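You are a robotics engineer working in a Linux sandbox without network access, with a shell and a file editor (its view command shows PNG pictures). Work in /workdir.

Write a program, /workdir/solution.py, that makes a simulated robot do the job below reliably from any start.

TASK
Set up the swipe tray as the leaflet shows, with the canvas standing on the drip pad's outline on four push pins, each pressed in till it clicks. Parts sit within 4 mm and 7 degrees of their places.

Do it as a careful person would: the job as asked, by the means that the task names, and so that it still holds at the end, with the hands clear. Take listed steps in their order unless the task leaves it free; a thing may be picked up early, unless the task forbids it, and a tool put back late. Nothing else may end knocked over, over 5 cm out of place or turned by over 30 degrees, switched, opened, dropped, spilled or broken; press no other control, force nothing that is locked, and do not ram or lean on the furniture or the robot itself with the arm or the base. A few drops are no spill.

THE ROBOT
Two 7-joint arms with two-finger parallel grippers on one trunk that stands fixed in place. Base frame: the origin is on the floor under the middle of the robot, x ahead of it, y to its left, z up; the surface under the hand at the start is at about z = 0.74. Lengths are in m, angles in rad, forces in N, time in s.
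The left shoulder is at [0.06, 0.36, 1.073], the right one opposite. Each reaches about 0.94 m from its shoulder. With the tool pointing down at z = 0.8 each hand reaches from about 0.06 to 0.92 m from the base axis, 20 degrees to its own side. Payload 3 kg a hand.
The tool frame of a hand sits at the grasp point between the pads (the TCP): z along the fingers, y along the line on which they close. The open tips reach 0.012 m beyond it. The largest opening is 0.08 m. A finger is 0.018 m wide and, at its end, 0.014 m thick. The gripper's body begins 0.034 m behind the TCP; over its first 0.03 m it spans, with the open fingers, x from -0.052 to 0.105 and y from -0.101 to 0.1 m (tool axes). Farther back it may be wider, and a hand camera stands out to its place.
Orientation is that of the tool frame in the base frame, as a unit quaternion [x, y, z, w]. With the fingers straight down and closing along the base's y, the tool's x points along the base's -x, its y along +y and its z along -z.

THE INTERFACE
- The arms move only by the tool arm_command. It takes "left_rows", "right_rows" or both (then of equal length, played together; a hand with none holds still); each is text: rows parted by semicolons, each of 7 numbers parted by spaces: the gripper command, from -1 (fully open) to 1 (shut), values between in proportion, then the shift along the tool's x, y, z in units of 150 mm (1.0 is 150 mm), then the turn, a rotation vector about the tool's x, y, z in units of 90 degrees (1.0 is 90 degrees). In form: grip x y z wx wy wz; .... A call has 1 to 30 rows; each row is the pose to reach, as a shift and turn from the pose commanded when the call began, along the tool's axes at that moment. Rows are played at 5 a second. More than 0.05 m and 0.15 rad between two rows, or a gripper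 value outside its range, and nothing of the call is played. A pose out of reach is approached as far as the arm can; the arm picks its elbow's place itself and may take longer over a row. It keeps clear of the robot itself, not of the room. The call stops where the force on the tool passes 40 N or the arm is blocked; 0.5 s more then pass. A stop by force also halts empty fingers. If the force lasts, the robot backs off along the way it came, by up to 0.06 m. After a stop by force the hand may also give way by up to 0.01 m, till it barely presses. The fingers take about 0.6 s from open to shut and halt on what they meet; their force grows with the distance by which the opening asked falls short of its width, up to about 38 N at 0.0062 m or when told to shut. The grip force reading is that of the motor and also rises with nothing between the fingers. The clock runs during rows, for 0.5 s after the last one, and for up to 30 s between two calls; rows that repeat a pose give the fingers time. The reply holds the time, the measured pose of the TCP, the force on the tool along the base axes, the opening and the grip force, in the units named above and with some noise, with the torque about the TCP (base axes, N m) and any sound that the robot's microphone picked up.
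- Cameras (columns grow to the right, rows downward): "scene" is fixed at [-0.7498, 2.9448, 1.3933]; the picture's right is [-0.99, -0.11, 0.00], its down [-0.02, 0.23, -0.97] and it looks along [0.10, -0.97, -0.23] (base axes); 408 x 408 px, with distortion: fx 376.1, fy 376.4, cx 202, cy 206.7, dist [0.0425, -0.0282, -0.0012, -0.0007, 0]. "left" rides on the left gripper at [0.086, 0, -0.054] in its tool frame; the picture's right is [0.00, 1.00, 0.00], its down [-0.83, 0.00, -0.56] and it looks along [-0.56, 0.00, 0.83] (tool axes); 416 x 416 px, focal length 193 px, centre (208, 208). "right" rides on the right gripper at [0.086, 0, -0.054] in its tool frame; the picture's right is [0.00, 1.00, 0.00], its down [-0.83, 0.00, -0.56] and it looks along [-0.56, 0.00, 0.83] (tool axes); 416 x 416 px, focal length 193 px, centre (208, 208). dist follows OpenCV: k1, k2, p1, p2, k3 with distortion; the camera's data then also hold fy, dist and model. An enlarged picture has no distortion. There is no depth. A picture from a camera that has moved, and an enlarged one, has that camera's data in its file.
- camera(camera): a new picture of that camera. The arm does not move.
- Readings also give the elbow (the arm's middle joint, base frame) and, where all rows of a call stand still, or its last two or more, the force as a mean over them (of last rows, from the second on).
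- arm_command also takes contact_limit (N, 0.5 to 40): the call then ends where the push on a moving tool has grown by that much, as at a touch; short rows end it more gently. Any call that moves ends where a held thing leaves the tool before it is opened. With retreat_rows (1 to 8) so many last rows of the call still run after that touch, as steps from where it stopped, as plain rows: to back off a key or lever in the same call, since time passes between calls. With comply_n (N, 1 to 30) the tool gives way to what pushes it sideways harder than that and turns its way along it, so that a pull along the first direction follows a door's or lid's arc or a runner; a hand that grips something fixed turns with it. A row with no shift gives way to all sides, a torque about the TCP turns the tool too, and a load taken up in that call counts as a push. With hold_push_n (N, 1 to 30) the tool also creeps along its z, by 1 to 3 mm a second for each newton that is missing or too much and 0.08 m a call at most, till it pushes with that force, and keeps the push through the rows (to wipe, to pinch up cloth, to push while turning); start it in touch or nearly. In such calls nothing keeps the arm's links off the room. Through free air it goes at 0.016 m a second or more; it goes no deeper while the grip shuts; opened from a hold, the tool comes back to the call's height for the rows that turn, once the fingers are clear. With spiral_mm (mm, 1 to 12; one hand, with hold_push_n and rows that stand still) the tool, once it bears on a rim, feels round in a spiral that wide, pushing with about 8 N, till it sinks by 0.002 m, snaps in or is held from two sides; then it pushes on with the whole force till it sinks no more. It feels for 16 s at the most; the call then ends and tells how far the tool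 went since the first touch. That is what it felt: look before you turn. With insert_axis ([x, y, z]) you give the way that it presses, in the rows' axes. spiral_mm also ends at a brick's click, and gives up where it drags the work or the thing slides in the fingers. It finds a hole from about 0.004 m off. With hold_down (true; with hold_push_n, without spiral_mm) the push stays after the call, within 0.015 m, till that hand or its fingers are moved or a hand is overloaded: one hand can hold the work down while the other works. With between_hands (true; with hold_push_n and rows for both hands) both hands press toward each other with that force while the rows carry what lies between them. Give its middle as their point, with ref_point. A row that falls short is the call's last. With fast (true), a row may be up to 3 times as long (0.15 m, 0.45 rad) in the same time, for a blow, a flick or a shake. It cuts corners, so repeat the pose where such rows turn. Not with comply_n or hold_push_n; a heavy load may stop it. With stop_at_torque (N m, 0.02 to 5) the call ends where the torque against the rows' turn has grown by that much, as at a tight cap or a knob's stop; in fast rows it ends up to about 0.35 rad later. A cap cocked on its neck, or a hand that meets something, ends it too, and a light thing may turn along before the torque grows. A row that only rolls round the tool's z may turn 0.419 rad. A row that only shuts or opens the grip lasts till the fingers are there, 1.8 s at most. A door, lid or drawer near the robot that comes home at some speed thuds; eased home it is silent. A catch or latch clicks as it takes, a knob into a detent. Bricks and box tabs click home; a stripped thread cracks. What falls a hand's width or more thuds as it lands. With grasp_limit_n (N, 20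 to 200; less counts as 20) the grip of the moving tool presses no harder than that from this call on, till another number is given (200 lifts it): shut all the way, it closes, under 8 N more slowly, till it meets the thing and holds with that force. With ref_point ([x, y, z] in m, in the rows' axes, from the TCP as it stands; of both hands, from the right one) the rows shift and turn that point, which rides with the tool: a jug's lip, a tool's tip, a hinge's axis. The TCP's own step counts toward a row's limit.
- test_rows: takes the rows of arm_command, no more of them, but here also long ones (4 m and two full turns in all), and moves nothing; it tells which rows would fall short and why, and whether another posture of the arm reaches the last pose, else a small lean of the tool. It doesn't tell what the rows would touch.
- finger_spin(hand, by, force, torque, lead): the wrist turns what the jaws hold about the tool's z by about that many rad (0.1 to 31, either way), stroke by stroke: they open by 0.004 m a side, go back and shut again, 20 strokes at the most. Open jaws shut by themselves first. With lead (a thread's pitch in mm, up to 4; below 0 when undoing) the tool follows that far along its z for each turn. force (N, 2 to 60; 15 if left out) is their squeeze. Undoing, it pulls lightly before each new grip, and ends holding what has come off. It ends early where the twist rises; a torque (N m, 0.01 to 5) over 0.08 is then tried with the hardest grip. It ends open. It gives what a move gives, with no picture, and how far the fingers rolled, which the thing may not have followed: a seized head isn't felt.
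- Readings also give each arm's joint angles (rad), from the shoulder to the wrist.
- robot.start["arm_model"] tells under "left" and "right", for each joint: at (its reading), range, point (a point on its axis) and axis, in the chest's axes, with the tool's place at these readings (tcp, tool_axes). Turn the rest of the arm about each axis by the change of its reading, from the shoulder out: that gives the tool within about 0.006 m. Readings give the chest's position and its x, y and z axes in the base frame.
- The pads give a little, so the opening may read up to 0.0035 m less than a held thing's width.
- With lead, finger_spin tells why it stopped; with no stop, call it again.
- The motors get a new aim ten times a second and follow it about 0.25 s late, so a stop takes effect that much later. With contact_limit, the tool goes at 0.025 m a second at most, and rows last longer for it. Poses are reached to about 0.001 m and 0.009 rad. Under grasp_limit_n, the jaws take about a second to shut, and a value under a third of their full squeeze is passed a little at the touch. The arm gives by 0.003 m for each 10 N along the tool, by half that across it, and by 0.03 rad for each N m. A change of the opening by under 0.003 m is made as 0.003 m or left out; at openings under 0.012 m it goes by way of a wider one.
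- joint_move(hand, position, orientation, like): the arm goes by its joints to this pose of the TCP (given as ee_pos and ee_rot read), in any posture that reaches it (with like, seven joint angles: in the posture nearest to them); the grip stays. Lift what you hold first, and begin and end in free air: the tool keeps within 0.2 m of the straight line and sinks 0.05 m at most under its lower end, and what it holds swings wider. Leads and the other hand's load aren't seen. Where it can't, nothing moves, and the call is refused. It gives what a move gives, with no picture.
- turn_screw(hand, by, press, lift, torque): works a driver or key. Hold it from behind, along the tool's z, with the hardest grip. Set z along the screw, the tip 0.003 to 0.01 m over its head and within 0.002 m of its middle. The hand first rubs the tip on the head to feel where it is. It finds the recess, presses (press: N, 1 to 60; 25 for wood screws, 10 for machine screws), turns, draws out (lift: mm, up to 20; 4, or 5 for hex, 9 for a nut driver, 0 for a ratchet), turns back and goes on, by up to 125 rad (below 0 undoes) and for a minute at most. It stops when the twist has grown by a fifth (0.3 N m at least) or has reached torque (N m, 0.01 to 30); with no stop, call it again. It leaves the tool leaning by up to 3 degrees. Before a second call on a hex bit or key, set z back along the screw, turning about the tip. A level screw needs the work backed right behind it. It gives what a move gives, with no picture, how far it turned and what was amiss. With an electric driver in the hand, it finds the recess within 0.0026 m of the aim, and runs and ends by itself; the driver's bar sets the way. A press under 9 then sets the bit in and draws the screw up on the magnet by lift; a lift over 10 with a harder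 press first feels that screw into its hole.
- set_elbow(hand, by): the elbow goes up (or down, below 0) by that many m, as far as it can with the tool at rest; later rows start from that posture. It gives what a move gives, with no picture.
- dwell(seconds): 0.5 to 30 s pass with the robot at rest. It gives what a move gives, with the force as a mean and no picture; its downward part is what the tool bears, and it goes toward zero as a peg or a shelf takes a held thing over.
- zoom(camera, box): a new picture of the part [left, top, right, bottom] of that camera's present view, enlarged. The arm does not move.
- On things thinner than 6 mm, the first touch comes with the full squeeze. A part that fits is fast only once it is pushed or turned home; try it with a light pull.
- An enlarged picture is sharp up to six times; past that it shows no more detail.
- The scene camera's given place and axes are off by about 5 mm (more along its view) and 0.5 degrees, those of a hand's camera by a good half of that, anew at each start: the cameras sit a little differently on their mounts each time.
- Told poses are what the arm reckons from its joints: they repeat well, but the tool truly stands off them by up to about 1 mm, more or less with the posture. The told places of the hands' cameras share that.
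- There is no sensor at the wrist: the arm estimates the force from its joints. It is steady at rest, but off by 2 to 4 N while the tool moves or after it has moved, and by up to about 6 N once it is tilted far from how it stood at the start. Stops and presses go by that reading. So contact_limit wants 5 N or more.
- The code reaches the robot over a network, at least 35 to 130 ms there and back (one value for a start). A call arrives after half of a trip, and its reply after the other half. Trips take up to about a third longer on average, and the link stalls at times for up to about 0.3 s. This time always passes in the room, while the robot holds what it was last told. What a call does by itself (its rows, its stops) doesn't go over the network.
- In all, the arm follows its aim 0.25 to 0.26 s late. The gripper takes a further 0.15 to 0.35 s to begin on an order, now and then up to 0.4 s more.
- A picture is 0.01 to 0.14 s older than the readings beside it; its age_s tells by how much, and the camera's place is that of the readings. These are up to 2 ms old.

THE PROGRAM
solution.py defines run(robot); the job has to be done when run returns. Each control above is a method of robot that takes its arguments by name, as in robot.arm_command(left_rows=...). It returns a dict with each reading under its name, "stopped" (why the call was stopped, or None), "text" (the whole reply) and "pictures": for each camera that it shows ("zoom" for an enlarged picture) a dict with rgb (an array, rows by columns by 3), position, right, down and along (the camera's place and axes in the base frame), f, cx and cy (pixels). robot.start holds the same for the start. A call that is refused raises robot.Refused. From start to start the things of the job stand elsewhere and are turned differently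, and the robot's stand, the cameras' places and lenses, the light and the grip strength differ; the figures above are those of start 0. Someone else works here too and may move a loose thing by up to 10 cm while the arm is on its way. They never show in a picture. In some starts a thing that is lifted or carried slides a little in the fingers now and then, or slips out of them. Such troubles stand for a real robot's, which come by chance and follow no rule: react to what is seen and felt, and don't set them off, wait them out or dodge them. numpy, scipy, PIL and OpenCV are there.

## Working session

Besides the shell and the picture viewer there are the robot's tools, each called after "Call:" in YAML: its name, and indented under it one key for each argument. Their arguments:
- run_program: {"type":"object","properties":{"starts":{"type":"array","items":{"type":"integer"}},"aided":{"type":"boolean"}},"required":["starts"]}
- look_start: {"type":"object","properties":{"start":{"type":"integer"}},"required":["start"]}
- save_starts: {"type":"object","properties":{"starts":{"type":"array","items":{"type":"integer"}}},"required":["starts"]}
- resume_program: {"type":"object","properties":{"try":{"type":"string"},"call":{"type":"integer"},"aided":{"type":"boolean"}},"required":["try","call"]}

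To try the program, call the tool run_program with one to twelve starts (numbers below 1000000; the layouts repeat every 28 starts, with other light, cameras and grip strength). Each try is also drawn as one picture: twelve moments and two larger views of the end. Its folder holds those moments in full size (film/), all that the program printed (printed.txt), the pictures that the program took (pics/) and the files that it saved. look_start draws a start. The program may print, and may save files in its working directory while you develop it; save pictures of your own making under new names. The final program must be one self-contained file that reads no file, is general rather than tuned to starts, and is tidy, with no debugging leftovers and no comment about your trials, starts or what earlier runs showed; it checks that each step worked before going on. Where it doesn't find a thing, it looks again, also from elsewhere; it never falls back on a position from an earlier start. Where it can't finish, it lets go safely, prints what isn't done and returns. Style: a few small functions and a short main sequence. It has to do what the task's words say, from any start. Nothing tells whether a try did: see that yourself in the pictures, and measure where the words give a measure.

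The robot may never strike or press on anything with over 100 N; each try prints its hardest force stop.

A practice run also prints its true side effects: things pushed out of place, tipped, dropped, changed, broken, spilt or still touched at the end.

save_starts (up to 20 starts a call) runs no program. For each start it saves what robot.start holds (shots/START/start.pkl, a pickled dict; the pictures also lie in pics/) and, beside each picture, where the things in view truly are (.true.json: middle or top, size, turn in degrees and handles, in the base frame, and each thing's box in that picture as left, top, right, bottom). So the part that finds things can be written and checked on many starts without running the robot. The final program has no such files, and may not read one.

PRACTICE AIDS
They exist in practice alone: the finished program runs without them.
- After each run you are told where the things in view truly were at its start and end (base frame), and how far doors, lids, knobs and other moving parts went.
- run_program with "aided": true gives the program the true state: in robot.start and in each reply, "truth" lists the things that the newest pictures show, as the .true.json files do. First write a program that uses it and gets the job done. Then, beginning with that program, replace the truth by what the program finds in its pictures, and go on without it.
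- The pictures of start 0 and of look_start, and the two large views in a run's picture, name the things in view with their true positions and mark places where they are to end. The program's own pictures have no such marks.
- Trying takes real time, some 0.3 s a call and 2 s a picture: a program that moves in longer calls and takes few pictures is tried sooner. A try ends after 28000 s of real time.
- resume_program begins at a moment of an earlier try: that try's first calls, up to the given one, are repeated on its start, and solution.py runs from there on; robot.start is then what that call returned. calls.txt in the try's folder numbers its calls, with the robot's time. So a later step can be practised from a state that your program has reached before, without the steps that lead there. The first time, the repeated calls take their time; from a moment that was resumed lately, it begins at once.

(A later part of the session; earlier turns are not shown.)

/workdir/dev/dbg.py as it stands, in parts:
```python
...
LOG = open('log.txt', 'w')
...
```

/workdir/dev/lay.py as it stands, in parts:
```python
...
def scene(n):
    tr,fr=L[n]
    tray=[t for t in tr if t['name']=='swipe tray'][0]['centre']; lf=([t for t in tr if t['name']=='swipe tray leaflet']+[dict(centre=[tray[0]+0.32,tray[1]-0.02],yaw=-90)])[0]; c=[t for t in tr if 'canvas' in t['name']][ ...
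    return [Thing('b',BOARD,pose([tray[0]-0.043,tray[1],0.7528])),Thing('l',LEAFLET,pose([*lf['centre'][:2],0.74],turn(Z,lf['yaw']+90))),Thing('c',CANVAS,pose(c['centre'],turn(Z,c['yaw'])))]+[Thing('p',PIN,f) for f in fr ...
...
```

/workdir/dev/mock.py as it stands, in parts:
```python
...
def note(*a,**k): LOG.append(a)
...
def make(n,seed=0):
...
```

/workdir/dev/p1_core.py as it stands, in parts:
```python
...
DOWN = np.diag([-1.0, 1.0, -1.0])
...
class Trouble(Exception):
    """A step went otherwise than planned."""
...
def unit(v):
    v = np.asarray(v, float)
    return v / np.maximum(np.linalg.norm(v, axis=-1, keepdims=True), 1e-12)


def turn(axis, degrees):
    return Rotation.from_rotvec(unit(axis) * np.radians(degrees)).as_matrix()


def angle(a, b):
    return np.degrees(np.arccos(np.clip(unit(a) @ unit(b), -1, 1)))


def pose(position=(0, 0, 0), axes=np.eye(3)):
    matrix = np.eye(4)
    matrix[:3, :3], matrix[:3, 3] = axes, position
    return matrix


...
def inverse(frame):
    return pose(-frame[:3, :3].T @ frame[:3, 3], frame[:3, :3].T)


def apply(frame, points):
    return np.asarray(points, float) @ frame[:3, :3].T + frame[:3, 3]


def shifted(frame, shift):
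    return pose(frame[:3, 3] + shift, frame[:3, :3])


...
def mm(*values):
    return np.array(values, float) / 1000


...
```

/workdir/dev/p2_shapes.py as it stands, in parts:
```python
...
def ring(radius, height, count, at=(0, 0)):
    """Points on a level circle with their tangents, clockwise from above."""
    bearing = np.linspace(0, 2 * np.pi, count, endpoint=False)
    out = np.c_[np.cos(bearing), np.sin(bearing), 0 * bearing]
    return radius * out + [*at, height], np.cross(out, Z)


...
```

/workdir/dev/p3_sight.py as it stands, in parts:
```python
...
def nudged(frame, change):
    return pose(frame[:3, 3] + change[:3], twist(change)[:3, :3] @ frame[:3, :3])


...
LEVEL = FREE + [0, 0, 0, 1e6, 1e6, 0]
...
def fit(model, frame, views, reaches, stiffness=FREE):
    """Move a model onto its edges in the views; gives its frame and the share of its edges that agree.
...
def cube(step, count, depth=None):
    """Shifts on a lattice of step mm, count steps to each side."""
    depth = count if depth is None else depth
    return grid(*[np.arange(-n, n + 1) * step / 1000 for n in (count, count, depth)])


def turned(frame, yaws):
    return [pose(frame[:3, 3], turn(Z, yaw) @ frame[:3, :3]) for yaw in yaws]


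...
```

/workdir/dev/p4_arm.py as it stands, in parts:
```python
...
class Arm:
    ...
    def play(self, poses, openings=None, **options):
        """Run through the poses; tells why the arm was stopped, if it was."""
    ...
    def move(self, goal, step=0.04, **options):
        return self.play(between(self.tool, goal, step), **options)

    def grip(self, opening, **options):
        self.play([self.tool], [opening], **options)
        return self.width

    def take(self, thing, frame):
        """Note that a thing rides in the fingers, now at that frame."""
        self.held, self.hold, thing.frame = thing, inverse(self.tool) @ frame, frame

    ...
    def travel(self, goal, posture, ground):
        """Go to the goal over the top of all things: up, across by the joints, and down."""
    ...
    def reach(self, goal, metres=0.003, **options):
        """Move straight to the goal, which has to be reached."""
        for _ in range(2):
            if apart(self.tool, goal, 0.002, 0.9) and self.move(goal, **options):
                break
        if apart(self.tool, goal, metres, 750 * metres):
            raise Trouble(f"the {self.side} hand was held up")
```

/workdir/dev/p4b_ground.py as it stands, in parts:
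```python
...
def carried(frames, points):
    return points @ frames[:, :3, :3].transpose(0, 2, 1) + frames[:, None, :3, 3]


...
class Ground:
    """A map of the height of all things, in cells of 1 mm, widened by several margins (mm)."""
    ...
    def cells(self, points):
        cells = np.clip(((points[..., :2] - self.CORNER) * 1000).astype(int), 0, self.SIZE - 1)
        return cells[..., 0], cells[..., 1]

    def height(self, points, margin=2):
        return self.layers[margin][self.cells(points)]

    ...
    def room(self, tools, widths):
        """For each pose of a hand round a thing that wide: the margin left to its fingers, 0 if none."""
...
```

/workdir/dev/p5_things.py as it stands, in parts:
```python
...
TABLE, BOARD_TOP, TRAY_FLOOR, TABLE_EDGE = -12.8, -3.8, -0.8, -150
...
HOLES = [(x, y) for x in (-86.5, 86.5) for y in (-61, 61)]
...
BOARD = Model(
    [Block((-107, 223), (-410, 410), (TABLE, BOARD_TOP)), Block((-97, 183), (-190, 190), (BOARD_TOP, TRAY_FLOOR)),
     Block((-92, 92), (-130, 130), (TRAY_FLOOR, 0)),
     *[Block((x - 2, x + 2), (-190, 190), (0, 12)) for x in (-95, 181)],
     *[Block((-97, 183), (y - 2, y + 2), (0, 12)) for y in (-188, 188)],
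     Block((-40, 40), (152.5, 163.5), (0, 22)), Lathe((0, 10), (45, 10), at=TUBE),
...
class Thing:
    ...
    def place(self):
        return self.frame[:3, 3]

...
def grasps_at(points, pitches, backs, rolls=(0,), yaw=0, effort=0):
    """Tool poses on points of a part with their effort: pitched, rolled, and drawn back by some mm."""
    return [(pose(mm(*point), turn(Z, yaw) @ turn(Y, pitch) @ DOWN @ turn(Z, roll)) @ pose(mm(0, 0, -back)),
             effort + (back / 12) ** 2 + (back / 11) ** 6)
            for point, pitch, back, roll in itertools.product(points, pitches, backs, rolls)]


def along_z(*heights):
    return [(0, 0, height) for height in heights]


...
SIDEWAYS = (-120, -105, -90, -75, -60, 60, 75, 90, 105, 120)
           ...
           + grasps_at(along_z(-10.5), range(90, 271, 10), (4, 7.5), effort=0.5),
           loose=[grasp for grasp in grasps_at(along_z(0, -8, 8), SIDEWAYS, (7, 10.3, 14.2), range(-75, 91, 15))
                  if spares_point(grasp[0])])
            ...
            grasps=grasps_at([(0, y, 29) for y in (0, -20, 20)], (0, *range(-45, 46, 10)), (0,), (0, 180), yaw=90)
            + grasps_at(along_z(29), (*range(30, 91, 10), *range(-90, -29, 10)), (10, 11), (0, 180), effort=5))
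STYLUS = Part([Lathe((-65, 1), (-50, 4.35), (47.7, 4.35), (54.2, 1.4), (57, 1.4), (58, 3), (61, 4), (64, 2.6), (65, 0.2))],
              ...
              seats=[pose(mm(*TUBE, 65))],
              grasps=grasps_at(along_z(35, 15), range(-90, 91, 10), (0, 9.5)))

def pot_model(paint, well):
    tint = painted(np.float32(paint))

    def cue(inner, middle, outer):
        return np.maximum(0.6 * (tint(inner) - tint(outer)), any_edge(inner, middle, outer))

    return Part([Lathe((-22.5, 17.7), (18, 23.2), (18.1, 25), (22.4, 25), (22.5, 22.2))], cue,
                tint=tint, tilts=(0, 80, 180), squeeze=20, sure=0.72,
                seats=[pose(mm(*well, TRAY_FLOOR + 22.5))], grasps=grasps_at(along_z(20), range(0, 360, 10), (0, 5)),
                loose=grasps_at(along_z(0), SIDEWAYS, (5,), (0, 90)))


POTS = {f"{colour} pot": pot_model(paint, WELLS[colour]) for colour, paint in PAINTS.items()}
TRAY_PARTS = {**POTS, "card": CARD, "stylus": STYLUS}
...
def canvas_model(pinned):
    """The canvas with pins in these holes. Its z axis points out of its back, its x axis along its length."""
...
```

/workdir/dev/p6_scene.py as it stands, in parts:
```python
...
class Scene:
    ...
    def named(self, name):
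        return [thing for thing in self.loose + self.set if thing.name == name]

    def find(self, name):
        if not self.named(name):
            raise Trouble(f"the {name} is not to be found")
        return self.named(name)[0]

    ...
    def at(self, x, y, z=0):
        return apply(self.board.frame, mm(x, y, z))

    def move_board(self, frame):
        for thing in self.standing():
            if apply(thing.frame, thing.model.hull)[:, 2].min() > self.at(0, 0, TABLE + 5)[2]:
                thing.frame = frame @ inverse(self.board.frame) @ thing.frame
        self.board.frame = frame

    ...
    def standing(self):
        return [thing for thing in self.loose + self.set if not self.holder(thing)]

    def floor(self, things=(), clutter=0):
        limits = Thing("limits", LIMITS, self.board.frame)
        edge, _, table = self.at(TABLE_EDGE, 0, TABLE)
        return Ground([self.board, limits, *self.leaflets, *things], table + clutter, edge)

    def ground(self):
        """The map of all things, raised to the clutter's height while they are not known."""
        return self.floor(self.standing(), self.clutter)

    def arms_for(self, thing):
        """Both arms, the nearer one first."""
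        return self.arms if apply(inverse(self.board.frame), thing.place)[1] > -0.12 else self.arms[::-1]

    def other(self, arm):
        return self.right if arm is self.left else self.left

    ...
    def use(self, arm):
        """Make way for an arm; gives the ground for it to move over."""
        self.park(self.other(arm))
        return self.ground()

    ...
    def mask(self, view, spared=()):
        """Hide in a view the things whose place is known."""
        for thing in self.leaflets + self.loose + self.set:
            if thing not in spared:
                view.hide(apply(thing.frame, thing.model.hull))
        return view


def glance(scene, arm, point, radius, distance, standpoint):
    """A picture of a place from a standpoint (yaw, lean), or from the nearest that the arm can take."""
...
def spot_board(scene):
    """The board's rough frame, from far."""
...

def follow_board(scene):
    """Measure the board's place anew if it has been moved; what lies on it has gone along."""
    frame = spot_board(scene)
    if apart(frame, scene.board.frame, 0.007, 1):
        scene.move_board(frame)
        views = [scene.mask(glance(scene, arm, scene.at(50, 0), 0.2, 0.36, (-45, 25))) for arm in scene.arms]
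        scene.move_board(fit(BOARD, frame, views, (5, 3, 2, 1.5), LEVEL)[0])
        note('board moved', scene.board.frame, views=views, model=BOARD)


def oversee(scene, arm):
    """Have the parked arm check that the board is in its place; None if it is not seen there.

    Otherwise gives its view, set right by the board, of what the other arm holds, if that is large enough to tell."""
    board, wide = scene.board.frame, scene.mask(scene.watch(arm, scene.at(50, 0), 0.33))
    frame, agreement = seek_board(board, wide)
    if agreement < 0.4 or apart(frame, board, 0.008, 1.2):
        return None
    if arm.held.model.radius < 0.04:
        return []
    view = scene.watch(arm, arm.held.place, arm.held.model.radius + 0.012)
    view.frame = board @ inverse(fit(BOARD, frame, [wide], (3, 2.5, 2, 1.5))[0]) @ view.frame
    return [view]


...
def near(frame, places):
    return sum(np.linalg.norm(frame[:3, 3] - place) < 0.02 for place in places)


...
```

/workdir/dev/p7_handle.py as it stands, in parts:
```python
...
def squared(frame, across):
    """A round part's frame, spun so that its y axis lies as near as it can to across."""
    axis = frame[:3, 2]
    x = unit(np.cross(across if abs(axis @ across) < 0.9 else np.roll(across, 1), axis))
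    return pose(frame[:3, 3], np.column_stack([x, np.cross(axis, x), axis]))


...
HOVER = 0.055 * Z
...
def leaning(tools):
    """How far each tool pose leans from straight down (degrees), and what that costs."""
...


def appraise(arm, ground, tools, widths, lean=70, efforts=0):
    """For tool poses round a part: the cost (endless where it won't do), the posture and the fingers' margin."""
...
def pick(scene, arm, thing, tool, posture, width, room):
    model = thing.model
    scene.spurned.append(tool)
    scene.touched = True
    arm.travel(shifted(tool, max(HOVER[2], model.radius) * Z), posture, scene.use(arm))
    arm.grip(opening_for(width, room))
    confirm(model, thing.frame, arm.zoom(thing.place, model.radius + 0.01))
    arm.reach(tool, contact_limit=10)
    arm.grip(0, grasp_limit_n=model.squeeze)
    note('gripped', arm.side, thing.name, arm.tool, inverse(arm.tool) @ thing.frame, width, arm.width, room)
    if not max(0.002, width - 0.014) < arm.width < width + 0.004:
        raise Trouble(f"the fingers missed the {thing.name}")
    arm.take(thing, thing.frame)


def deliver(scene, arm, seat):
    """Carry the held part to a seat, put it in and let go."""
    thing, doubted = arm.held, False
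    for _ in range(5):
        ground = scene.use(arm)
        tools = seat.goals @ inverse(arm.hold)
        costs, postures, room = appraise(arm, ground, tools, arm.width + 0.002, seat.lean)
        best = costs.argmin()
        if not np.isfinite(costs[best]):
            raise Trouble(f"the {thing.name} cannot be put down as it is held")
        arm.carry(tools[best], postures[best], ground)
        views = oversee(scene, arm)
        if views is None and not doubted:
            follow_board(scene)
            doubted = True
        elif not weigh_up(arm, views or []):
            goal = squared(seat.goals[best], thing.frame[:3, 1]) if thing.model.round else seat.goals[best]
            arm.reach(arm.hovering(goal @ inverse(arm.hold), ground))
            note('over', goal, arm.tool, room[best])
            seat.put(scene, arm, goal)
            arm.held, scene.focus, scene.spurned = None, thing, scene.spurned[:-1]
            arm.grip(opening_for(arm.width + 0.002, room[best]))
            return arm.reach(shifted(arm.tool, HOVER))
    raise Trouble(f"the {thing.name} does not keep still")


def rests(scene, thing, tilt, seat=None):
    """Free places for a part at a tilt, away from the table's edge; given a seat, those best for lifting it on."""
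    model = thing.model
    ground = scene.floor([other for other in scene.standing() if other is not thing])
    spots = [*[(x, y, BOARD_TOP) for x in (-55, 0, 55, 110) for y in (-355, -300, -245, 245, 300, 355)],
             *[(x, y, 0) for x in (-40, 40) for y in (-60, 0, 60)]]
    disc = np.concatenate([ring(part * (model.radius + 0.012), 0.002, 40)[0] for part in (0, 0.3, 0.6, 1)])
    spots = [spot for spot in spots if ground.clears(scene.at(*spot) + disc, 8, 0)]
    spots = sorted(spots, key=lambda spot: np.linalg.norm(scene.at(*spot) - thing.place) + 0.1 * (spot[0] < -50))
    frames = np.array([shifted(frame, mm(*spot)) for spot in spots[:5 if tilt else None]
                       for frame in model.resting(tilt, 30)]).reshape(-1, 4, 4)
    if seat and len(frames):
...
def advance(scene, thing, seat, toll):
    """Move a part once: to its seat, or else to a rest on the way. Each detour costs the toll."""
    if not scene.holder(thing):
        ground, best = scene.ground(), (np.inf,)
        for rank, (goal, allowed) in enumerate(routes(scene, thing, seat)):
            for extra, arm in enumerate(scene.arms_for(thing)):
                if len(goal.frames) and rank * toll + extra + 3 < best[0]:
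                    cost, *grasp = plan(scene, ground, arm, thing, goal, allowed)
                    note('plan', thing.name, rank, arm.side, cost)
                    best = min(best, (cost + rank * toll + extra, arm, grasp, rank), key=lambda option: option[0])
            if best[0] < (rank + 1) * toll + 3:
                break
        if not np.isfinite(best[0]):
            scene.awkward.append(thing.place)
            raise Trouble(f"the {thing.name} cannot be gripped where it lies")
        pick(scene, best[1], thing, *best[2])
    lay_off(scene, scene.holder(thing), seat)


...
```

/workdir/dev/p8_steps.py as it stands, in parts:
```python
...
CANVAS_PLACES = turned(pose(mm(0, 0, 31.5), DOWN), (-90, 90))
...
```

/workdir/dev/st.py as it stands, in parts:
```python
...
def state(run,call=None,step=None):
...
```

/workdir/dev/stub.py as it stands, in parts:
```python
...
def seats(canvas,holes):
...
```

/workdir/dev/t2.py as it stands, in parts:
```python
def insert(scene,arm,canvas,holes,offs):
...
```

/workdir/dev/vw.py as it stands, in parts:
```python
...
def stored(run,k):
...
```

View /tmp/a.png

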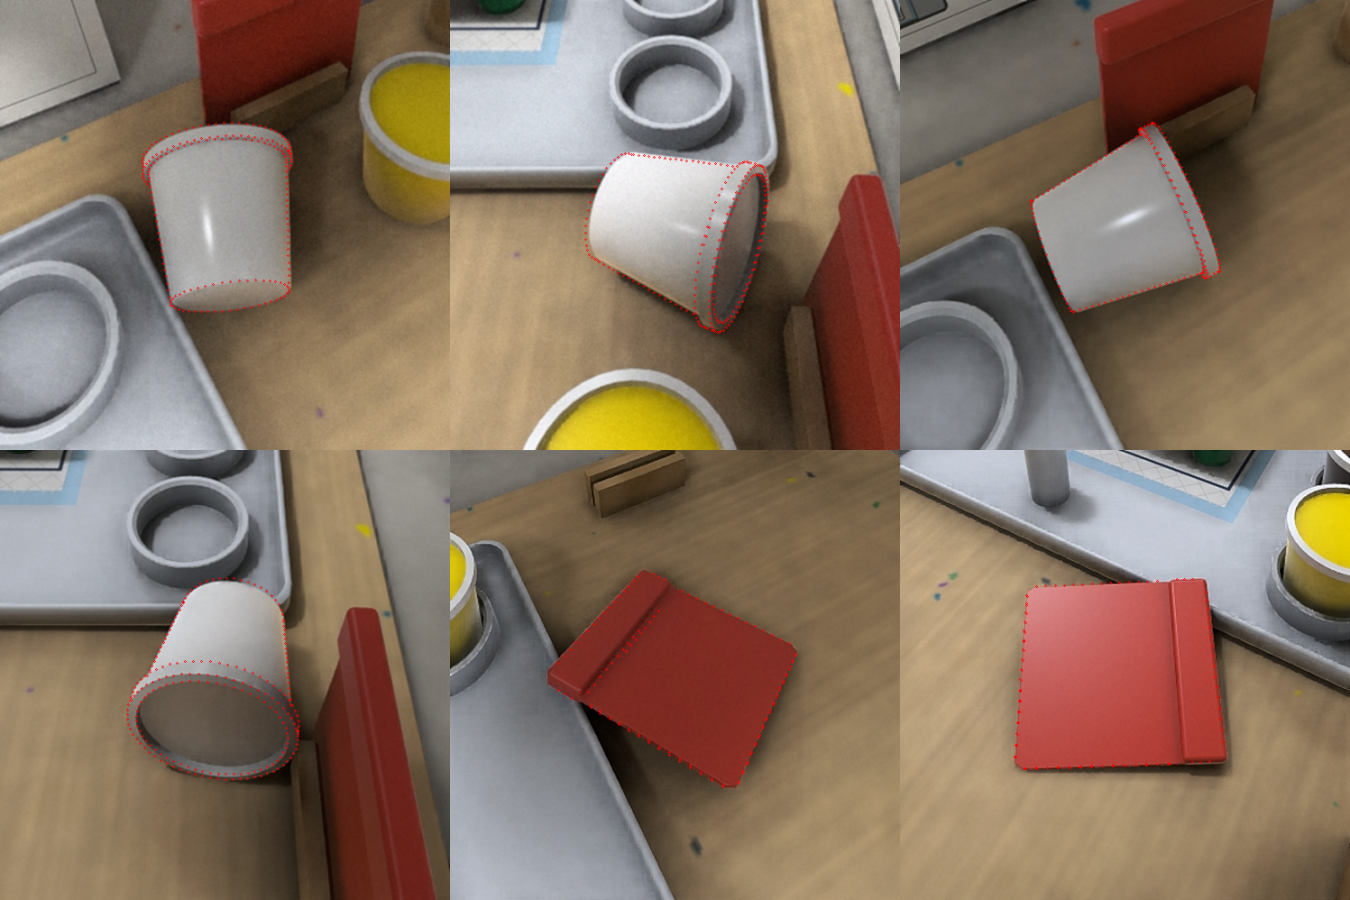

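```bash
cd /workdir; ls /tmp/*.py; cat /tmp/es.py; cat dev/mock.py | head -90; cat /tmp/mall.py
```

```text
/tmp/e.py
/tmp/e1.py
/tmp/e2.py
/tmp/ec.py
/tmp/ei.py
/tmp/es.py
/tmp/m.py
/tmp/m1.py
/tmp/mall.py
/tmp/s1.py
/tmp/s2.py
/tmp/sh.py
/tmp/t.py
/tmp/x.py
/tmp/x_resume.py
import sys; sys.path.insert(0,'/workdir')
from dev.ev import *
import multiprocessing as mp
def one(run):
    B=board_of(run); S=Scene.__new__(Scene); S.board=Thing('b',BOARD,B); S.leaflets=[]; S.loose=[]; S.set=[]; S.empty=[]; S.pinned=(); S.arms=[]
    V={}
    for l in open(f'runs/{run}/log.txt'):
        m=re.match(r'c\d+ survey (?:\(75, )?(-?\d+).*#(\d+)',l)
        if m and int(m[1]) not in V: V[int(m[1])]=stored(run,int(m[2]))['views']
    out=run
    for name,model in TRAY_PARTS.items():
        p=distinct(S,model,sightings(S,model,V[-300],S.at(75,-300)))
        out+=' %s %s'%(name[:4],'/'.join('%.2f'%s for f,s in p[:2]))
    p=distinct(S,PIN,sightings(S,PIN,V[300],S.at(75,300))); out+=' pin '+'/'.join('%.2f'%s for f,s in p[:5])
    return out
if __name__=='__main__':
    for o in mp.Pool(2).map(one,[os.path.basename(p) for p in sorted(glob.glob('runs/%s*'%sys.argv[1]))],1): print(o)
"""Kinematic stand-in for the robot: tests planning only."""
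from dev.vw import *
import dev.vw as W
L=pickle.load(open('dev/layouts.pkl','rb'))
LOG=[]
def note(*a,**k): LOG.append(a)
W.note=note
class Rb:
    class Refused(Exception): pass
def setp(arm,q):
    arm.posture=q; arm.tool=arm.chain.forward(q[None])[0][0]
    if arm.held: arm.held.frame=arm.tool@arm.hold
def play(self,poses,openings=None,**o):
    for p in poses:
        q,ok=self.chain.solve(p[None],[self.posture],steps=12); setp(self,q[0])
    if openings is not None: self.opening=self.width=openings[-1]
    STAT['calls']+=1
Arm.play=play
def swing(self,goal,posture): setp(self,posture); STAT['calls']+=1
Arm.swing=swing
class V:
    colours=lambda s,p:np.full((1,3),np.nan)
    def hide(self,*a): pass
    hide_hand=hide
Arm.zoom=lambda *a:V()
STAT={'calls':0}
def make(n,seed=0):
    rng=np.random.default_rng(seed*100+n)
    r=Rb(); r.start=pickle.load(open(f'shots/{n}/start.pkl','rb')); S=Scene(r)
    tr,fr=L[n]; T={}
    for t in tr: T[t['name']]=t
    tray=T['swipe tray']['centre']; S.board.frame=pose([tray[0]-0.043,tray[1],0.7528])
    lf=T.get('swipe tray leaflet',dict(centre=[tray[0]+0.34,tray[1]-0.02],yaw=-90))
    S.leaflets=[Thing('l',LEAFLET,pose([*lf['centre'][:2],0.74],turn(Z,lf['yaw']+90))@pose(mm(55,0,0))),Thing('m',LEAFLET,pose(S.at(599,522,TABLE)))]
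    c=T['small blank canvas']
    things=[Thing('canvas',canvas_model(()),pose(c['centre'],turn(Z,c['yaw'])))]+[Thing('pin',PIN,f) for f in fr]
    for name,m in POTS.items():
        t=T.get(name.replace(' ',' paint '))
        if t: things.append(Thing(name,m,pose(t['centre'],turn(Z,rng.uniform(0,360))@turn(Y,80 if t['tilt']>45 else 0))))
    things+=[Thing('card',CARD,S.board.frame@CARD.perches[0]),Thing('stylus',STYLUS,S.board.frame@STYLUS.perches[0])]
    return S,things

# ---- perception stubs and a whole dry run
def dry(n,verbose=False):
    S,things=make(n); truth={id(t):t.frame.copy() for t in things}
    W.spot_board=lambda scene:(W.glance(scene,scene.left,scene.at(50,0),0.35,0.5,(0,5)),scene.board.frame)[1]
    def leaf(scene): W.glance(scene,scene.left,scene.at(380,200,80),1,0.56,(0,35)); scene.clutter=0.13
    W.find_leaflets=leaf
    def cal(scene,arm):
        for d,by,lean in ((0.36,0,0),(0.3,-70,38),(0.3,50,33)): W.glance(scene,arm,scene.board.place,0.15,d,(by,lean))
        arm.go([pose(scene.at(0,0,160),turn(Y,40)@DOWN)],scene.floor()); return scene.board.frame
    W.calibrate=cal
    def sv(scene):
        for z in (300,-300,0):
            for sp in W.STANDPOINTS: W.glance(scene,scene.right if z<0 else scene.left,scene.at(75,z),0.3,0.46,sp)
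        [W.glance(scene, arm, scene.at(50, 0), 0.2, 0.36, (-45, 25)) for arm in scene.arms]
        scene.loose+=things; scene.clutter=0
    W.survey=sv
    W.measure=lambda *a:True; W.confirm=lambda *a:np.zeros(3); W.oversee=lambda *a:[1]; W.Scene.mask=lambda s,v,*a:v; W.weigh_up=lambda *a:False
    W.fit=lambda m,f,*a:(f,1)
    def ptc(arm,b): arm.move(b); arm.clicked=True; return True
    W.push_till_click=ptc
    if not hasattr(W,'_pick'): W._pick=W.pick
    def pk(scene,arm,thing,tool,posture,width,room):
        arm.want=width-0.001; STAT['picks'].append(thing.name[:3]+arm.side[0]+str(room)); W._pick(scene,arm,thing,tool,posture,width,room); arm.want=0.016
    W.pick=pk
    def grip(self,opening,**o): self.opening=opening; self.width=opening or getattr(self,'want',0.016); return self.width
    Arm.grip=grip
    STAT.update(calls=0,picks=[]); t0=time.process_time(); out='ok'
    import traceback
    try:
        W.get_ready(S); [W.pin_canvas(S,k) for k in (1,2,3,4)]; W.stand_canvas(S)
        c=S.find('canvas'); f=c.frame
        for k,(dx,dy) in enumerate(((5,0),(-5,0),(0,5),(0,-5))):
            c.frame=shifted(f,mm(dx,dy,0)); W.nudge(S,c,f)
        c.frame=f
        for name in TRAY_PARTS:
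            if S.named(name): W.put_in(S,name)
        for a in S.arms: S.park(a)
    except Trouble as e:
        out='FAIL %s '%e+' < '.join('%s:%d'%(f.name,f.lineno) for f in traceback.extract_tb(e.__traceback__)[::-1][:6])
    print([ (a[1],(a[2]*1000).round().astype(int).tolist()) if a[0]=='carry' else 'JOINTS' for a in LOG if a[0].startswith('carry')])
    print(n,out,STAT['calls'],'%.0fs'%(time.process_time()-t0),' '.join(STAT['picks']),flush=True); return S
import sys; sys.path.insert(0,'/workdir')
from dev.mock import *
import multiprocessing as mp
def f(n): dry(n)
if __name__=='__main__': mp.Pool(2,maxtasksperchild=1).map(f,[int(a) for a in sys.argv[1:]],1)
```

```bash
cd /workdir; cat > dev/census.py <<'E'
"""random resting poses of dropped parts: how many can be gripped?"""
from dev.mock import *
def raw(things,table):
    h=np.full(Ground.SIZE,table,np.float32); g=Ground.__new__(Ground)
    for t in things:
        p=apply(t.frame,t.model.skin).astype(np.float32); np.maximum.at(h,g.cells(p),p[:,2])
    g.layers={2:cv2.morphologyEx(cv2.dilate(h,np.ones((2,2))),cv2.MORPH_CLOSE,np.ones((3,3)))}; return g
def settle(model,g,xy,rng):
    pts=model.skin[rng.permutation(len(model.skin))[:900]]; pts=np.r_[pts,model.hull]
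    def z(F): p=carried(F,pts); return (g.height(p)-p[...,2]).max(1)
    f=pose([*xy,0],Rotation.random(random_state=rng).as_matrix()); h=z(f[None])[0]
    for it in range(70):
        ch=rng.normal(size=(40,6))*np.r_[0.0015,0.0015,0,0.1,0.1,0.05]*rng.random((40,1))
        F=np.array([nudged(f,c) for c in ch]); hh=z(F); k=np.argmin(hh+0.1*np.linalg.norm(ch[:,:2],axis=1))
        if hh[k]+0.1*np.linalg.norm(ch[k,:2])<h-1e-5: f,h=F[k],hh[k]
    return shifted(f,h*Z)
def stage(n,name):
    S,things=make(n); S.loose=things; S.clutter=0; c=S.find('canvas')
    if name=='pin':
        c.frame=S.board.frame@pose(mm(0,0,8.5),turn(Z,90)); S.pinned=tuple(HOLES[:n%4]); c.model=canvas_model(S.pinned)
        for p in S.named('pin')[:n%4]: S.loose.remove(p)
    else:
        S.pinned=tuple(HOLES); c.model=canvas_model(S.pinned); c.frame=S.board.frame@CANVAS_PLACES[0]
        for p in S.named('pin'): S.loose.remove(p)
        for nm,m in TRAY_PARTS.items():
            if nm==name: break
            if S.named(nm): S.find(nm).frame=S.board.frame@m.seats[0]
    return S
def sample(name,i):
    rng=np.random.default_rng(i); n=int(rng.integers(28)); nm=name if name!='pot' else list(POTS)[rng.integers(6)]
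    S=stage(n,nm)
    if not S.named(nm): return None
    t=S.find(nm); a=t.place[:2]; b=S.board.frame@(t.model.seats[0] if nm!='pin' else pose(mm(rng.choice([-61,61]),rng.choice([-86,86]),0)))
    u=rng.random(); xy=a*(1-u)+b[:2,3]*u+rng.normal(size=2)*0.03
    g=raw([S.board,*S.leaflets,*[o for o in S.loose if o is not t]],S.at(0,0,TABLE)[2])
    t.frame=settle(t.model,g,xy,rng); return S,t
def graspable(S,t,allowed=None):
    m=t.model; g=S.ground(); tools=(t.frame@m.spins[:,None]@m.grasps).reshape(-1,4,4); w=np.tile(m.widths,len(m.spins))
    leans,c=leaning(tools); ok=np.isfinite(c)&(leans<70)
    return int((g.room(tools[ok],w[ok])>0).sum())
def one(a):
    r=sample(*a)
    if r is None: return None
    S,t=r; p=(apply(inverse(S.board.frame),t.place)*1000).round().astype(int).tolist()
    return a[1],t.name,p,round(t.tilt),graspable(S,t)
if __name__=='__main__':
    import multiprocessing as mp
    for name in sys.argv[2:]:
        R=[r for r in mp.Pool(2).map(one,[(name,i) for i in range(int(sys.argv[1]))],4) if r]
        bad=[r for r in R if r[-1]==0]
        print(name,len(R),'ungraspable',len(bad),'tilts',np.histogram([r[3] for r in R],[0,5,20,35,50,65,75,85,100,115,135,155,175,181])[0]); print('  ',[(r[0],*r[2],r[3]) for r in bad][:30])
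E
time python3 -m dev.census 80 pot pin card stylus
```

```text
pot 75 ungraspable 6 tilts [11  0  1  2  4  1 37  5  6  0  0  2  6]
   [(20, 108, -116, 30, 155), (24, 42, -130, 21, 81), (29, 111, -56, 21, 79), (47, 67, -238, 19, 180), (55, 131, -89, 32, 100), (62, 69, -127, 23, 180)]
pin 80 ungraspable 2 tilts [ 0  0  0 14  3  0  0 39  1  0  0 23  0]
   [(5, 147, 145, 12, 94), (76, 141, 91, 12, 94)]
card 80 ungraspable 38 tilts [ 0  0  0  4  4  4 11 43  5  5  4  0  0]
   [(2, 125, -211, 8, 97), (3, 156, -193, 23, 89), (4, 146, -30, 22, 85), (5, 33, 112, 34, 58), (6, 48, -140, 2, 86), (8, -35, 138, 17, 112), (9, 86, -125, 44, 90), (10, 117, -189, 23, 88), (11, 119, -76, 27, 87), (12, 46, 152, 18, 89), (18, 71, 9, 41, 90), (19, 28, 123, 24, 89), (24, 87, -103, 31, 122), (25, 177, -324, 21, 127), (26, 213, -130, 4, 100), (27, 164, -163, 15, 89), (30, 90, -91, 27, 136), (31, 212, -269, 5, 62), (32, 90, -5, 27, 135), (33, 94, -26, 27, 89), (34, 101, 116, 28, 89), (36, 90, -111, 32, 147), (38, 203, -175, 6, 79), (44, 177, -99, 25, 60), (46, 166, -206, 9, 89), (49, 90, -64, 36, 79), (51, 136, -96, 45, 90), (52, 90, -35, 27, 136), (53, 85, 4, 41, 92), (56, 245, -229, -4, 83)]
stylus 80 ungraspable 47 tilts [ 0  0  0  0  0  0  9 66  5  0  0  0  0]
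   [(0, 150, -307, 1, 90), (1, 17, -205, 0, 90), (2, 120, -377, 0, 90), (3, 152, -324, 1, 90), (5, 31, -199, 0, 90), (11, 130, -274, 1, 90), (12, 34, -150, 10, 84), (13, 58, -175, 14, 100), (15, -6, -222, 0, 90), (16, 135, -239, 0, 90), (17, 141, -366, 1, 90), (18, 75, -248, 0, 90), (19, 28, -201, 13, 76), (21, 19, -176, 4, 90), (23, 64, -302, 1, 90), (24, 78, -286, 1, 90), (25, 173, -428, -8, 90), (26, 164, -277, 1, 90), (28, 20, -196, 0, 90), (33, 100, -250, 0, 90), (34, 98, -175, 9, 95), (37, 24, -215, 1, 90), (39, 93, -280, 1, 90), (40, 38, -209, 1, 90), (43, 163, -380, 1, 90), (46, 168, -324, 1, 90), (47, -5, -270, 1, 90), (49, 84, -285, 1, 90), (51, 134, -261, 1, 90), (52, 77, -250, 1, 90)]
real	1m50.252s
user	3m17.908s
sys	0m6.829s
```

```bash
cd /workdir; cp -r dev dev_bak_029; python3 - <<'E'
from dev.ed import *
rep('p5_things.py',"SIDEWAYS, (7, 10.3, 14.2), range(-75, 91, 15))","SIDEWAYS, (7, 10.3, 14.2, 16.7), range(-75, 91, 15))")
rep('p5_things.py',"(*range(30, 91, 10), *range(-90, -29, 10)), (10, 11), (0, 180), effort=5))","(*range(30, 131, 10), *range(-130, -29, 10)), (5, 8.5, 10, 11, 12.5), (0, 180),\n                        effort=5))")
rep('p5_things.py',"grasps=grasps_at(along_z(35, 15), range(-90, 91, 10), (0, 9.5)))","grasps=grasps_at(along_z(35, 15), range(-90, 91, 10), (0, 9.5)),\n              loose=grasps_at(along_z(40, 20, 0, -20, -40), SIDEWAYS, (5, 9.5, 10.8)))")
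rep('p5_things.py',"loose=grasps_at(along_z(0), SIDEWAYS, (5,), (0, 90)))","loose=grasps_at(along_z(20, 0, -15), range(0, 360, 20), (5, 11, 16))\n                + grasps_at(along_z(0), (-100, -90, -80, 80, 90, 100), (5, 13, 20), (90,)))")
rep('census.py',"t.frame=settle(t.model,g,xy,rng); return S,t","t.frame=f=settle(t.model,g,xy,rng)\n    if t.model.round: t.frame=squared(f, unit(np.cross(Z, f[:3, 2])) if angle(f[:3, 2], Z) % 175 > 5 else Y)\n    return S,t")
E
time python3 -m dev.census 100 pot pin card stylus
python3 - <<'E'
from dev.st import *
from dev.census import graspable
for run,k in (('027_start14',128),('027_start16',107),('027_start11',185)):
    d=stored(run,k); import re
    c=[int(l.split()[0][1:]) for l in open(f'runs/{run}/log.txt') if l.rstrip().endswith('#%d'%k)][0]
    cs=max(int(p[-8:-4]) for p in glob.glob(f'runs/{run}/s0*.pkl') if int(p[-8:-4])<=c)
    S=state(run,cs); t=S.find(d['args'][1]); f=d['frame']; t.frame=squared(f, unit(np.cross(Z, f[:3, 2]))) if t.model.round else f
    print(run,c,cs,t.name,graspable(S,t))
E
```

```text
Traceback (most recent call last):
  File "/workdir/dev/census.py", line 2, in <module>
    from dev.mock import *
  File "/workdir/dev/mock.py", line 2, in <module>
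    from dev.vw import *
  File "/workdir/dev/vw.py", line 2, in <module>
    for _f in sorted(glob.glob('/workdir/dev/p[0-9]*.py')): exec(compile(open(_f).read(),_f,'exec'))
                                                            ~~~~^^^^^^^^^^^^^^^^^^^^^^^^^^^^^^^^^^^^
  File "/workdir/dev/p5_things.py", line 137, in <module>
    POTS = {f"{colour} pot": pot_model(paint, WELLS[colour]) for colour, paint in PAINTS.items()}
                             ~~~~~~~~~^^^^^^^^^^^^^^^^^^^^^^
  File "/workdir/dev/p5_things.py", line 130, in pot_model
    return Part([Lathe((-22.5, 17.7), (18, 23.2), (18.1, 25), (22.4, 25), (22.5, 22.2))], cue,
  File "/workdir/dev/p5_things.py", line 48, in __init__
    self.grasps, self.widths, self.efforts = map(np.array, zip(*[self.centred(*grasp) for grasp in [*grasps, *loose]]))
                                                                 ~~~~~~~~~~~~^^^^^^^^
  File "/workdir/dev/p5_things.py", line 67, in centred
    return tool @ pose((y.min() + y.max()) / 2 * Y), np.ptp(y), effort
                        ~~~~~^^
ValueError: zero-size array to reduction operation minimum which has no identity

real	0m0.935s
user	0m0.911s
sys	0m0.095s
Traceback (most recent call last):
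  File "<stdin>", line 1, in <module>
  File "/workdir/dev/st.py", line 2, in <module>
    from dev.vw import *
  File "/workdir/dev/vw.py", line 2, in <module>
    for _f in sorted(glob.glob('/workdir/dev/p[0-9]*.py')): exec(compile(open(_f).read(),_f,'exec'))
                                                            ~~~~^^^^^^^^^^^^^^^^^^^^^^^^^^^^^^^^^^^^
  File "/workdir/dev/p5_things.py", line 137, in <module>
    POTS = {f"{colour} pot": pot_model(paint, WELLS[colour]) for colour, paint in PAINTS.items()}
                             ~~~~~~~~~^^^^^^^^^^^^^^^^^^^^^^
  File "/workdir/dev/p5_things.py", line 130, in pot_model
    return Part([Lathe((-22.5, 17.7), (18, 23.2), (18.1, 25), (22.4, 25), (22.5, 22.2))], cue,
  File "/workdir/dev/p5_things.py", line 48, in __init__
    self.grasps, self.widths, self.efforts = map(np.array, zip(*[self.centred(*grasp) for grasp in [*grasps, *loose]]))
                                                                 ~~~~~~~~~~~~^^^^^^^^
  File "/workdir/dev/p5_things.py", line 67, in centred
    return tool @ pose((y.min() + y.max()) / 2 * Y), np.ptp(y), effort
                        ~~~~~^^
ValueError: zero-size array to reduction operation minimum which has no identity
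```

```bash
cd /workdir; python3 - <<'E'
from dev.ed import *
rep('p5_things.py',"loose=grasps_at(along_z(20, 0, -15), range(0, 360, 20), (5, 11, 16))\n","loose=grasps_at(along_z(0), range(0, 360, 20), (5, 11, 16)) + grasps_at(along_z(20, -15), SIDEWAYS, (11, 16))\n")
E
time python3 -m dev.census 100 pot pin card stylus
cat > /tmp/g3.py <<'E'
import sys; sys.path.insert(0,'/workdir')
from dev.st import *
from dev.census import graspable
for run,k in (('027_start14',128),('027_start16',107),('027_start11',185)):
    d=stored(run,k); import re
    c=[int(l.split()[0][1:]) for l in open(f'runs/{run}/log.txt') if l.rstrip().endswith('#%d'%k)][0]
    cs=max(int(p[-8:-4]) for p in glob.glob(f'runs/{run}/s0*.pkl') if int(p[-8:-4])<=c)
    S=state(run,cs); t=S.find(d['args'][1]); f=d['frame']; t.frame=squared(f, unit(np.cross(Z, f[:3, 2]))) if t.model.round else f
    print(run,c,cs,t.name,graspable(S,t))
E
python3 /tmp/g3.py
```

```text
pot 92 ungraspable 1 tilts [12  0  1  2  4  2 44  6  7  0  0  4 10]
   [(88, 100, -17, 24, 69)]
pin 100 ungraspable 0 tilts [ 0  0  0 16  4  0  0 49  2  1  0 28  0]
   []
card 100 ungraspable 46 tilts [ 0  0  0  6  6  4 11 57  5  7  4  0  0]
   [(2, 125, -211, 8, 97), (3, 156, -193, 23, 89), (4, 146, -30, 22, 85), (5, 33, 112, 34, 58), (6, 48, -140, 2, 86), (8, -35, 138, 17, 112), (9, 86, -125, 44, 90), (10, 117, -189, 23, 88), (11, 119, -76, 27, 87), (12, 46, 152, 18, 89), (18, 71, 9, 41, 90), (19, 28, 123, 24, 89), (24, 87, -103, 31, 122), (26, 213, -130, 4, 100), (27, 164, -163, 15, 89), (30, 90, -91, 27, 136), (32, 90, -5, 27, 135), (33, 94, -26, 27, 89), (34, 101, 116, 28, 89), (36, 90, -111, 32, 147), (38, 203, -175, 6, 79), (44, 177, -99, 25, 60), (46, 166, -206, 9, 89), (49, 90, -64, 36, 79), (51, 136, -96, 45, 90), (52, 90, -35, 27, 136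), (53, 85, 4, 41, 92), (56, 245, -229, -4, 83), (60, 217, -292, 5, 94), (63, -47, 150, 19, 108)]
stylus 100 ungraspable 12 tilts [ 0  0  0  0  0  1 13 79  7  0  0  0  0]
   [(1, 17, -205, 0, 90), (5, 31, -199, 0, 90), (21, 19, -176, 4, 90), (25, 173, -428, -8, 90), (28, 20, -196, 0, 90), (34, 98, -175, 9, 95), (40, 38, -209, 1, 90), (55, 17, -139, 4, 90), (68, 52, -204, 1, 90), (82, 61, -209, 1, 90), (90, 56, -212, 1, 90), (94, 30, -208, 1, 90)]
027_start14 657 653 white pot 7
027_start16 550 546 white pot 25
027_start11 930 926 card 2
real	2m50.655s
user	3m56.739s
sys	0m9.553s
```

```bash
cd /workdir; python3 - <<'E'
from dev.ed import *
rep('p7_handle.py','''    arm.take(thing, thing.frame)


def deliver(''','''    arm.take(thing, thing.frame)
    if model.round:
        work_loose(arm)


def work_loose(arm):
    """Lift the held part a little; as long as it sticks, twist it to and fro about its axis."""
    slack = arm.force[2]
    for _ in range(6):
        arm.play([shifted(arm.tool, 0.004 * Z)] * 2)
        note('lifted', arm.force / 1000, slack)
        if arm.force[2] > slack - 7:
            return
        arm.play([arm.held.frame @ pose(axes=turn(Z, by)) @ inverse(arm.hold)
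                  for by in 30 * np.sin(np.linspace(0, 2 * np.pi, 25))])
    arm.held = None
    raise Trouble("a part is stuck")


def freest_way(thing, ground):
    """The level shift that takes a part to the most even ground without running it into anything."""
    shifts = ring(1, 0, 16)[0][:, None] * mm(*range(0, 81, 5))[:, None]
    points = apply(thing.frame, thing.model.shell) + shifts[:, :, None]
    overlap = np.maximum(ground.height(points) - points[..., 2], 0).mean(-1)
    costs = ground.height(points, 16).mean(-1) - ground.height(points).min(-1) + 0.03 * np.linalg.norm(shifts, axis=-1)
    costs += 20 * np.maximum.accumulate(overlap, 1) + np.maximum(ground.edge + 0.05 - points[..., 0].min(-1), 0)
    return shifts[:, 3:].reshape(-1, 3)[costs[:, 3:].argmin()]


def drag(scene, thing):
    """Press the shut fingers on a part that cannot be gripped where it lies, and draw it to a better place."""
    others, ground = scene.floor([other for other in scene.standing() if other is not thing]), scene.ground()
    way, spots = freest_way(thing, others), thing.place + cube(4 + 20 * thing.model.radius, 14, 0)
    spots[:, 2] = ground.height(spots, 4)
    spots = spots[spots[:, 2] > others.height(spots, 4)]
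    tools = np.array([turned(pose(spot + 0.012 * Z, DOWN), range(0, 360, 30)) for spot in spots]).reshape(-1, 4, 4)
    efforts = 60 * np.linalg.norm((tools[:, :3, 3] - thing.place)[:, :2], axis=1) + 150 * (thing.place[2] - tools[:, 2, 3])
    efforts += 10 * (others.room(pose(way / 2) @ tools, np.zeros(len(tools))) == 0)
    for arm in scene.arms_for(thing):
        costs, postures, _ = appraise(arm, others, tools, 0, efforts=efforts)
        if np.isfinite(costs).any():
            tool, scene.touched = tools[costs.argmin()], True
            arm.travel(shifted(tool, HOVER), postures[costs.argmin()], scene.use(arm))
            arm.grip(0, grasp_limit_n=200)
            arm.move(shifted(tool, -0.004 * Z), contact_limit=5)
            note('drag', thing.name, thing.frame, tool, way, arm.tool, arm.force / 1000)
            arm.move(shifted(arm.tool, way), step=0.003, hold_push_n=6)
            note('dragged', arm.tool, arm.force / 1000)
            thing.frame = shifted(thing.frame, arm.tool[:3, 3] - tool[:3, 3])
            arm.reach(shifted(arm.tool, HOVER))
            return arm.grip(0.08)
    raise Trouble(f"the {thing.name} cannot be got at")


def deliver(''')
rep('p7_handle.py','''            raise Trouble(f"the {thing.name} cannot be gripped where it lies")
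''','''            if all(near(other.frame, scene.awkward) for other in scene.named(thing.name)):
                return drag(scene, thing)
            raise Trouble(f"the {thing.name} cannot be gripped where it lies")
''')
sub('p6_scene.py','def follow_board','def oversee','''def follow_board(scene):
    """Measure the board's place anew; what lies on it has gone along."""
    scene.move_board(spot_board(scene))
    views = [scene.mask(glance(scene, arm, scene.at(50, 0), 0.2, 0.36, (-45, 25))) for arm in scene.arms]
    frame, agreement = fit(BOARD, scene.board.frame, views, (5, 3, 2, 1.5), LEVEL)
    note('board anew', frame, agreement, frame[:3, 3] - scene.board.place, views=views, model=BOARD)
    scene.move_board(frame)


''')
E
python3 - <<'E'
from dev.st import *
import re
# how good is the two-view fine fit?  none stored yet; check drag planning on the census
from dev.census import *
bad=[]
for name,ids in (('card',(2,3,4,5,6,8,9,10,11,12,18,24,26,30,46,51,56,60)),('stylus',(1,5,21,25,28,34,55,68)),('pot',(88,))):
    for i in ids:
        S,t=sample(name,i); p0=apply(inverse(S.board.frame),t.place); t0=time.time()
        try:
            W.drag(S,t); l=[a for a in LOG if a[0]=='drag'][-1]
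            print(name,i,(p0*1000).round(),round(t.tilt),'way',(l[4]*1000).round(),'press',((l[3][:3,3]-l[2][:3,3])*1000).round(),'%.1fs'%(time.time()-t0))
        except Trouble as e: print(name,i,(p0*1000).round(),e)
E
```

```text
card 2 [ 125. -211.    8.] 97 way [-19. -46.   0.] press [ 0.  0. 13.] 4.2s
card 3 [ 156. -193.   23.] 89 way [-46. -46.   0.] press [ 0. 20. 38.] 2.7s
card 4 [146. -30.  22.] 85 way [65.  0.  0.] press [ 0.  0. 14.] 3.3s
card 5 [ 33. 112.  34.] 58 way [32. 32.  0.] press [  0. -30.  47.] 4.2s
card 6 [  48. -140.    2.] 86 way [18. -8.  0.] press [ 0.  0. 13.] 2.0s
card 8 [-35. 138.  17.] 112 way [ 0. 15.  0.] press [ 0. 25. 24.] 3.2s
card 9 [  86. -125.   44.] 90 way [-21. -21.   0.] press [ 0.  0. 13.] 5.4s
card 10 [ 117. -189.   23.] 88 way [ -0. -50.   0.] press [ 0. 20. 38.] 4.1s
card 11 [119. -76.  27.] 87 way [ 0. 15.  0.] press [25. -5. 39.] 2.3s
card 12 [ 46. 152.  18.] 89 way [31. 74.  0.] press [-25.  10.  29.] 2.2s
card 18 [71.  9. 41.] 90 way [-40.   0.   0.] press [ 0.  0. 13.] 2.9s
card 24 [  87. -103.   31.] 122 way [-23. -55.   0.] press [-35.  15.  43.] 2.3s
card 26 [ 213. -130.    4.] 100 way [ 31. -74.   0.] press [ 0.  0. 14.] 1.7s
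card 30 [ 90. -91.  27.] 136 way [-27. -65.   0.] press [-20.   0.  38.] 1.9s
card 46 [ 166. -206.    9.] 89 way [-49. -49.   0.] press [ 5. 10. 16.] 2.0s
card 51 [136. -96.  45.] 90 way [-74. -31.   0.] press [ 0.  0. 13.] 3.0s
card 56 [ 245. -229.   -4.] 83 way [ -0. -80.   0.] press [ 0.  0. 13.] 2.1s
card 60 [ 217. -292.    5.] 94 way [ 57. -57.   0.] press [-20.  10.  23.] 2.0s
stylus 1 [  17. -205.    0.] 90 way [-14.  -6.   0.] press [ 0. -5. 16.] 1.2s
stylus 5 [  31. -199.    0.] 90 way [ -0. -15.   0.] press [ 0. -5. 16.] 0.8s
stylus 21 [  19. -176.    4.] 90 way [-15.   0.   0.] press [37.  5. 16.] 1.6s
stylus 25 [ 173. -428.   -8.] 90 way [ -0. -15.   0.] press [ 0.  0. 16.] 2.6s
stylus 28 [  20. -196.    0.] 90 way [ -8. -18.   0.] press [ 0. -5. 16.] 0.7s
stylus 34 [  98. -175.    9.] 95 way [-18.  -8.   0.] press [ 0.  0. 17.] 0.9s
stylus 55 [  17. -139.    4.] 90 way [-28.  11.   0.] press [ 0.  0. 16.] 0.8s
stylus 68 [  52. -204.    1.] 90 way [ -0. -15.   0.] press [ 0. -5. 16.] 0.8s
pot 88 [100. -17.  24.] 69 way [14.  6.  0.] press [ 0. -5. 42.] 2.0s
```

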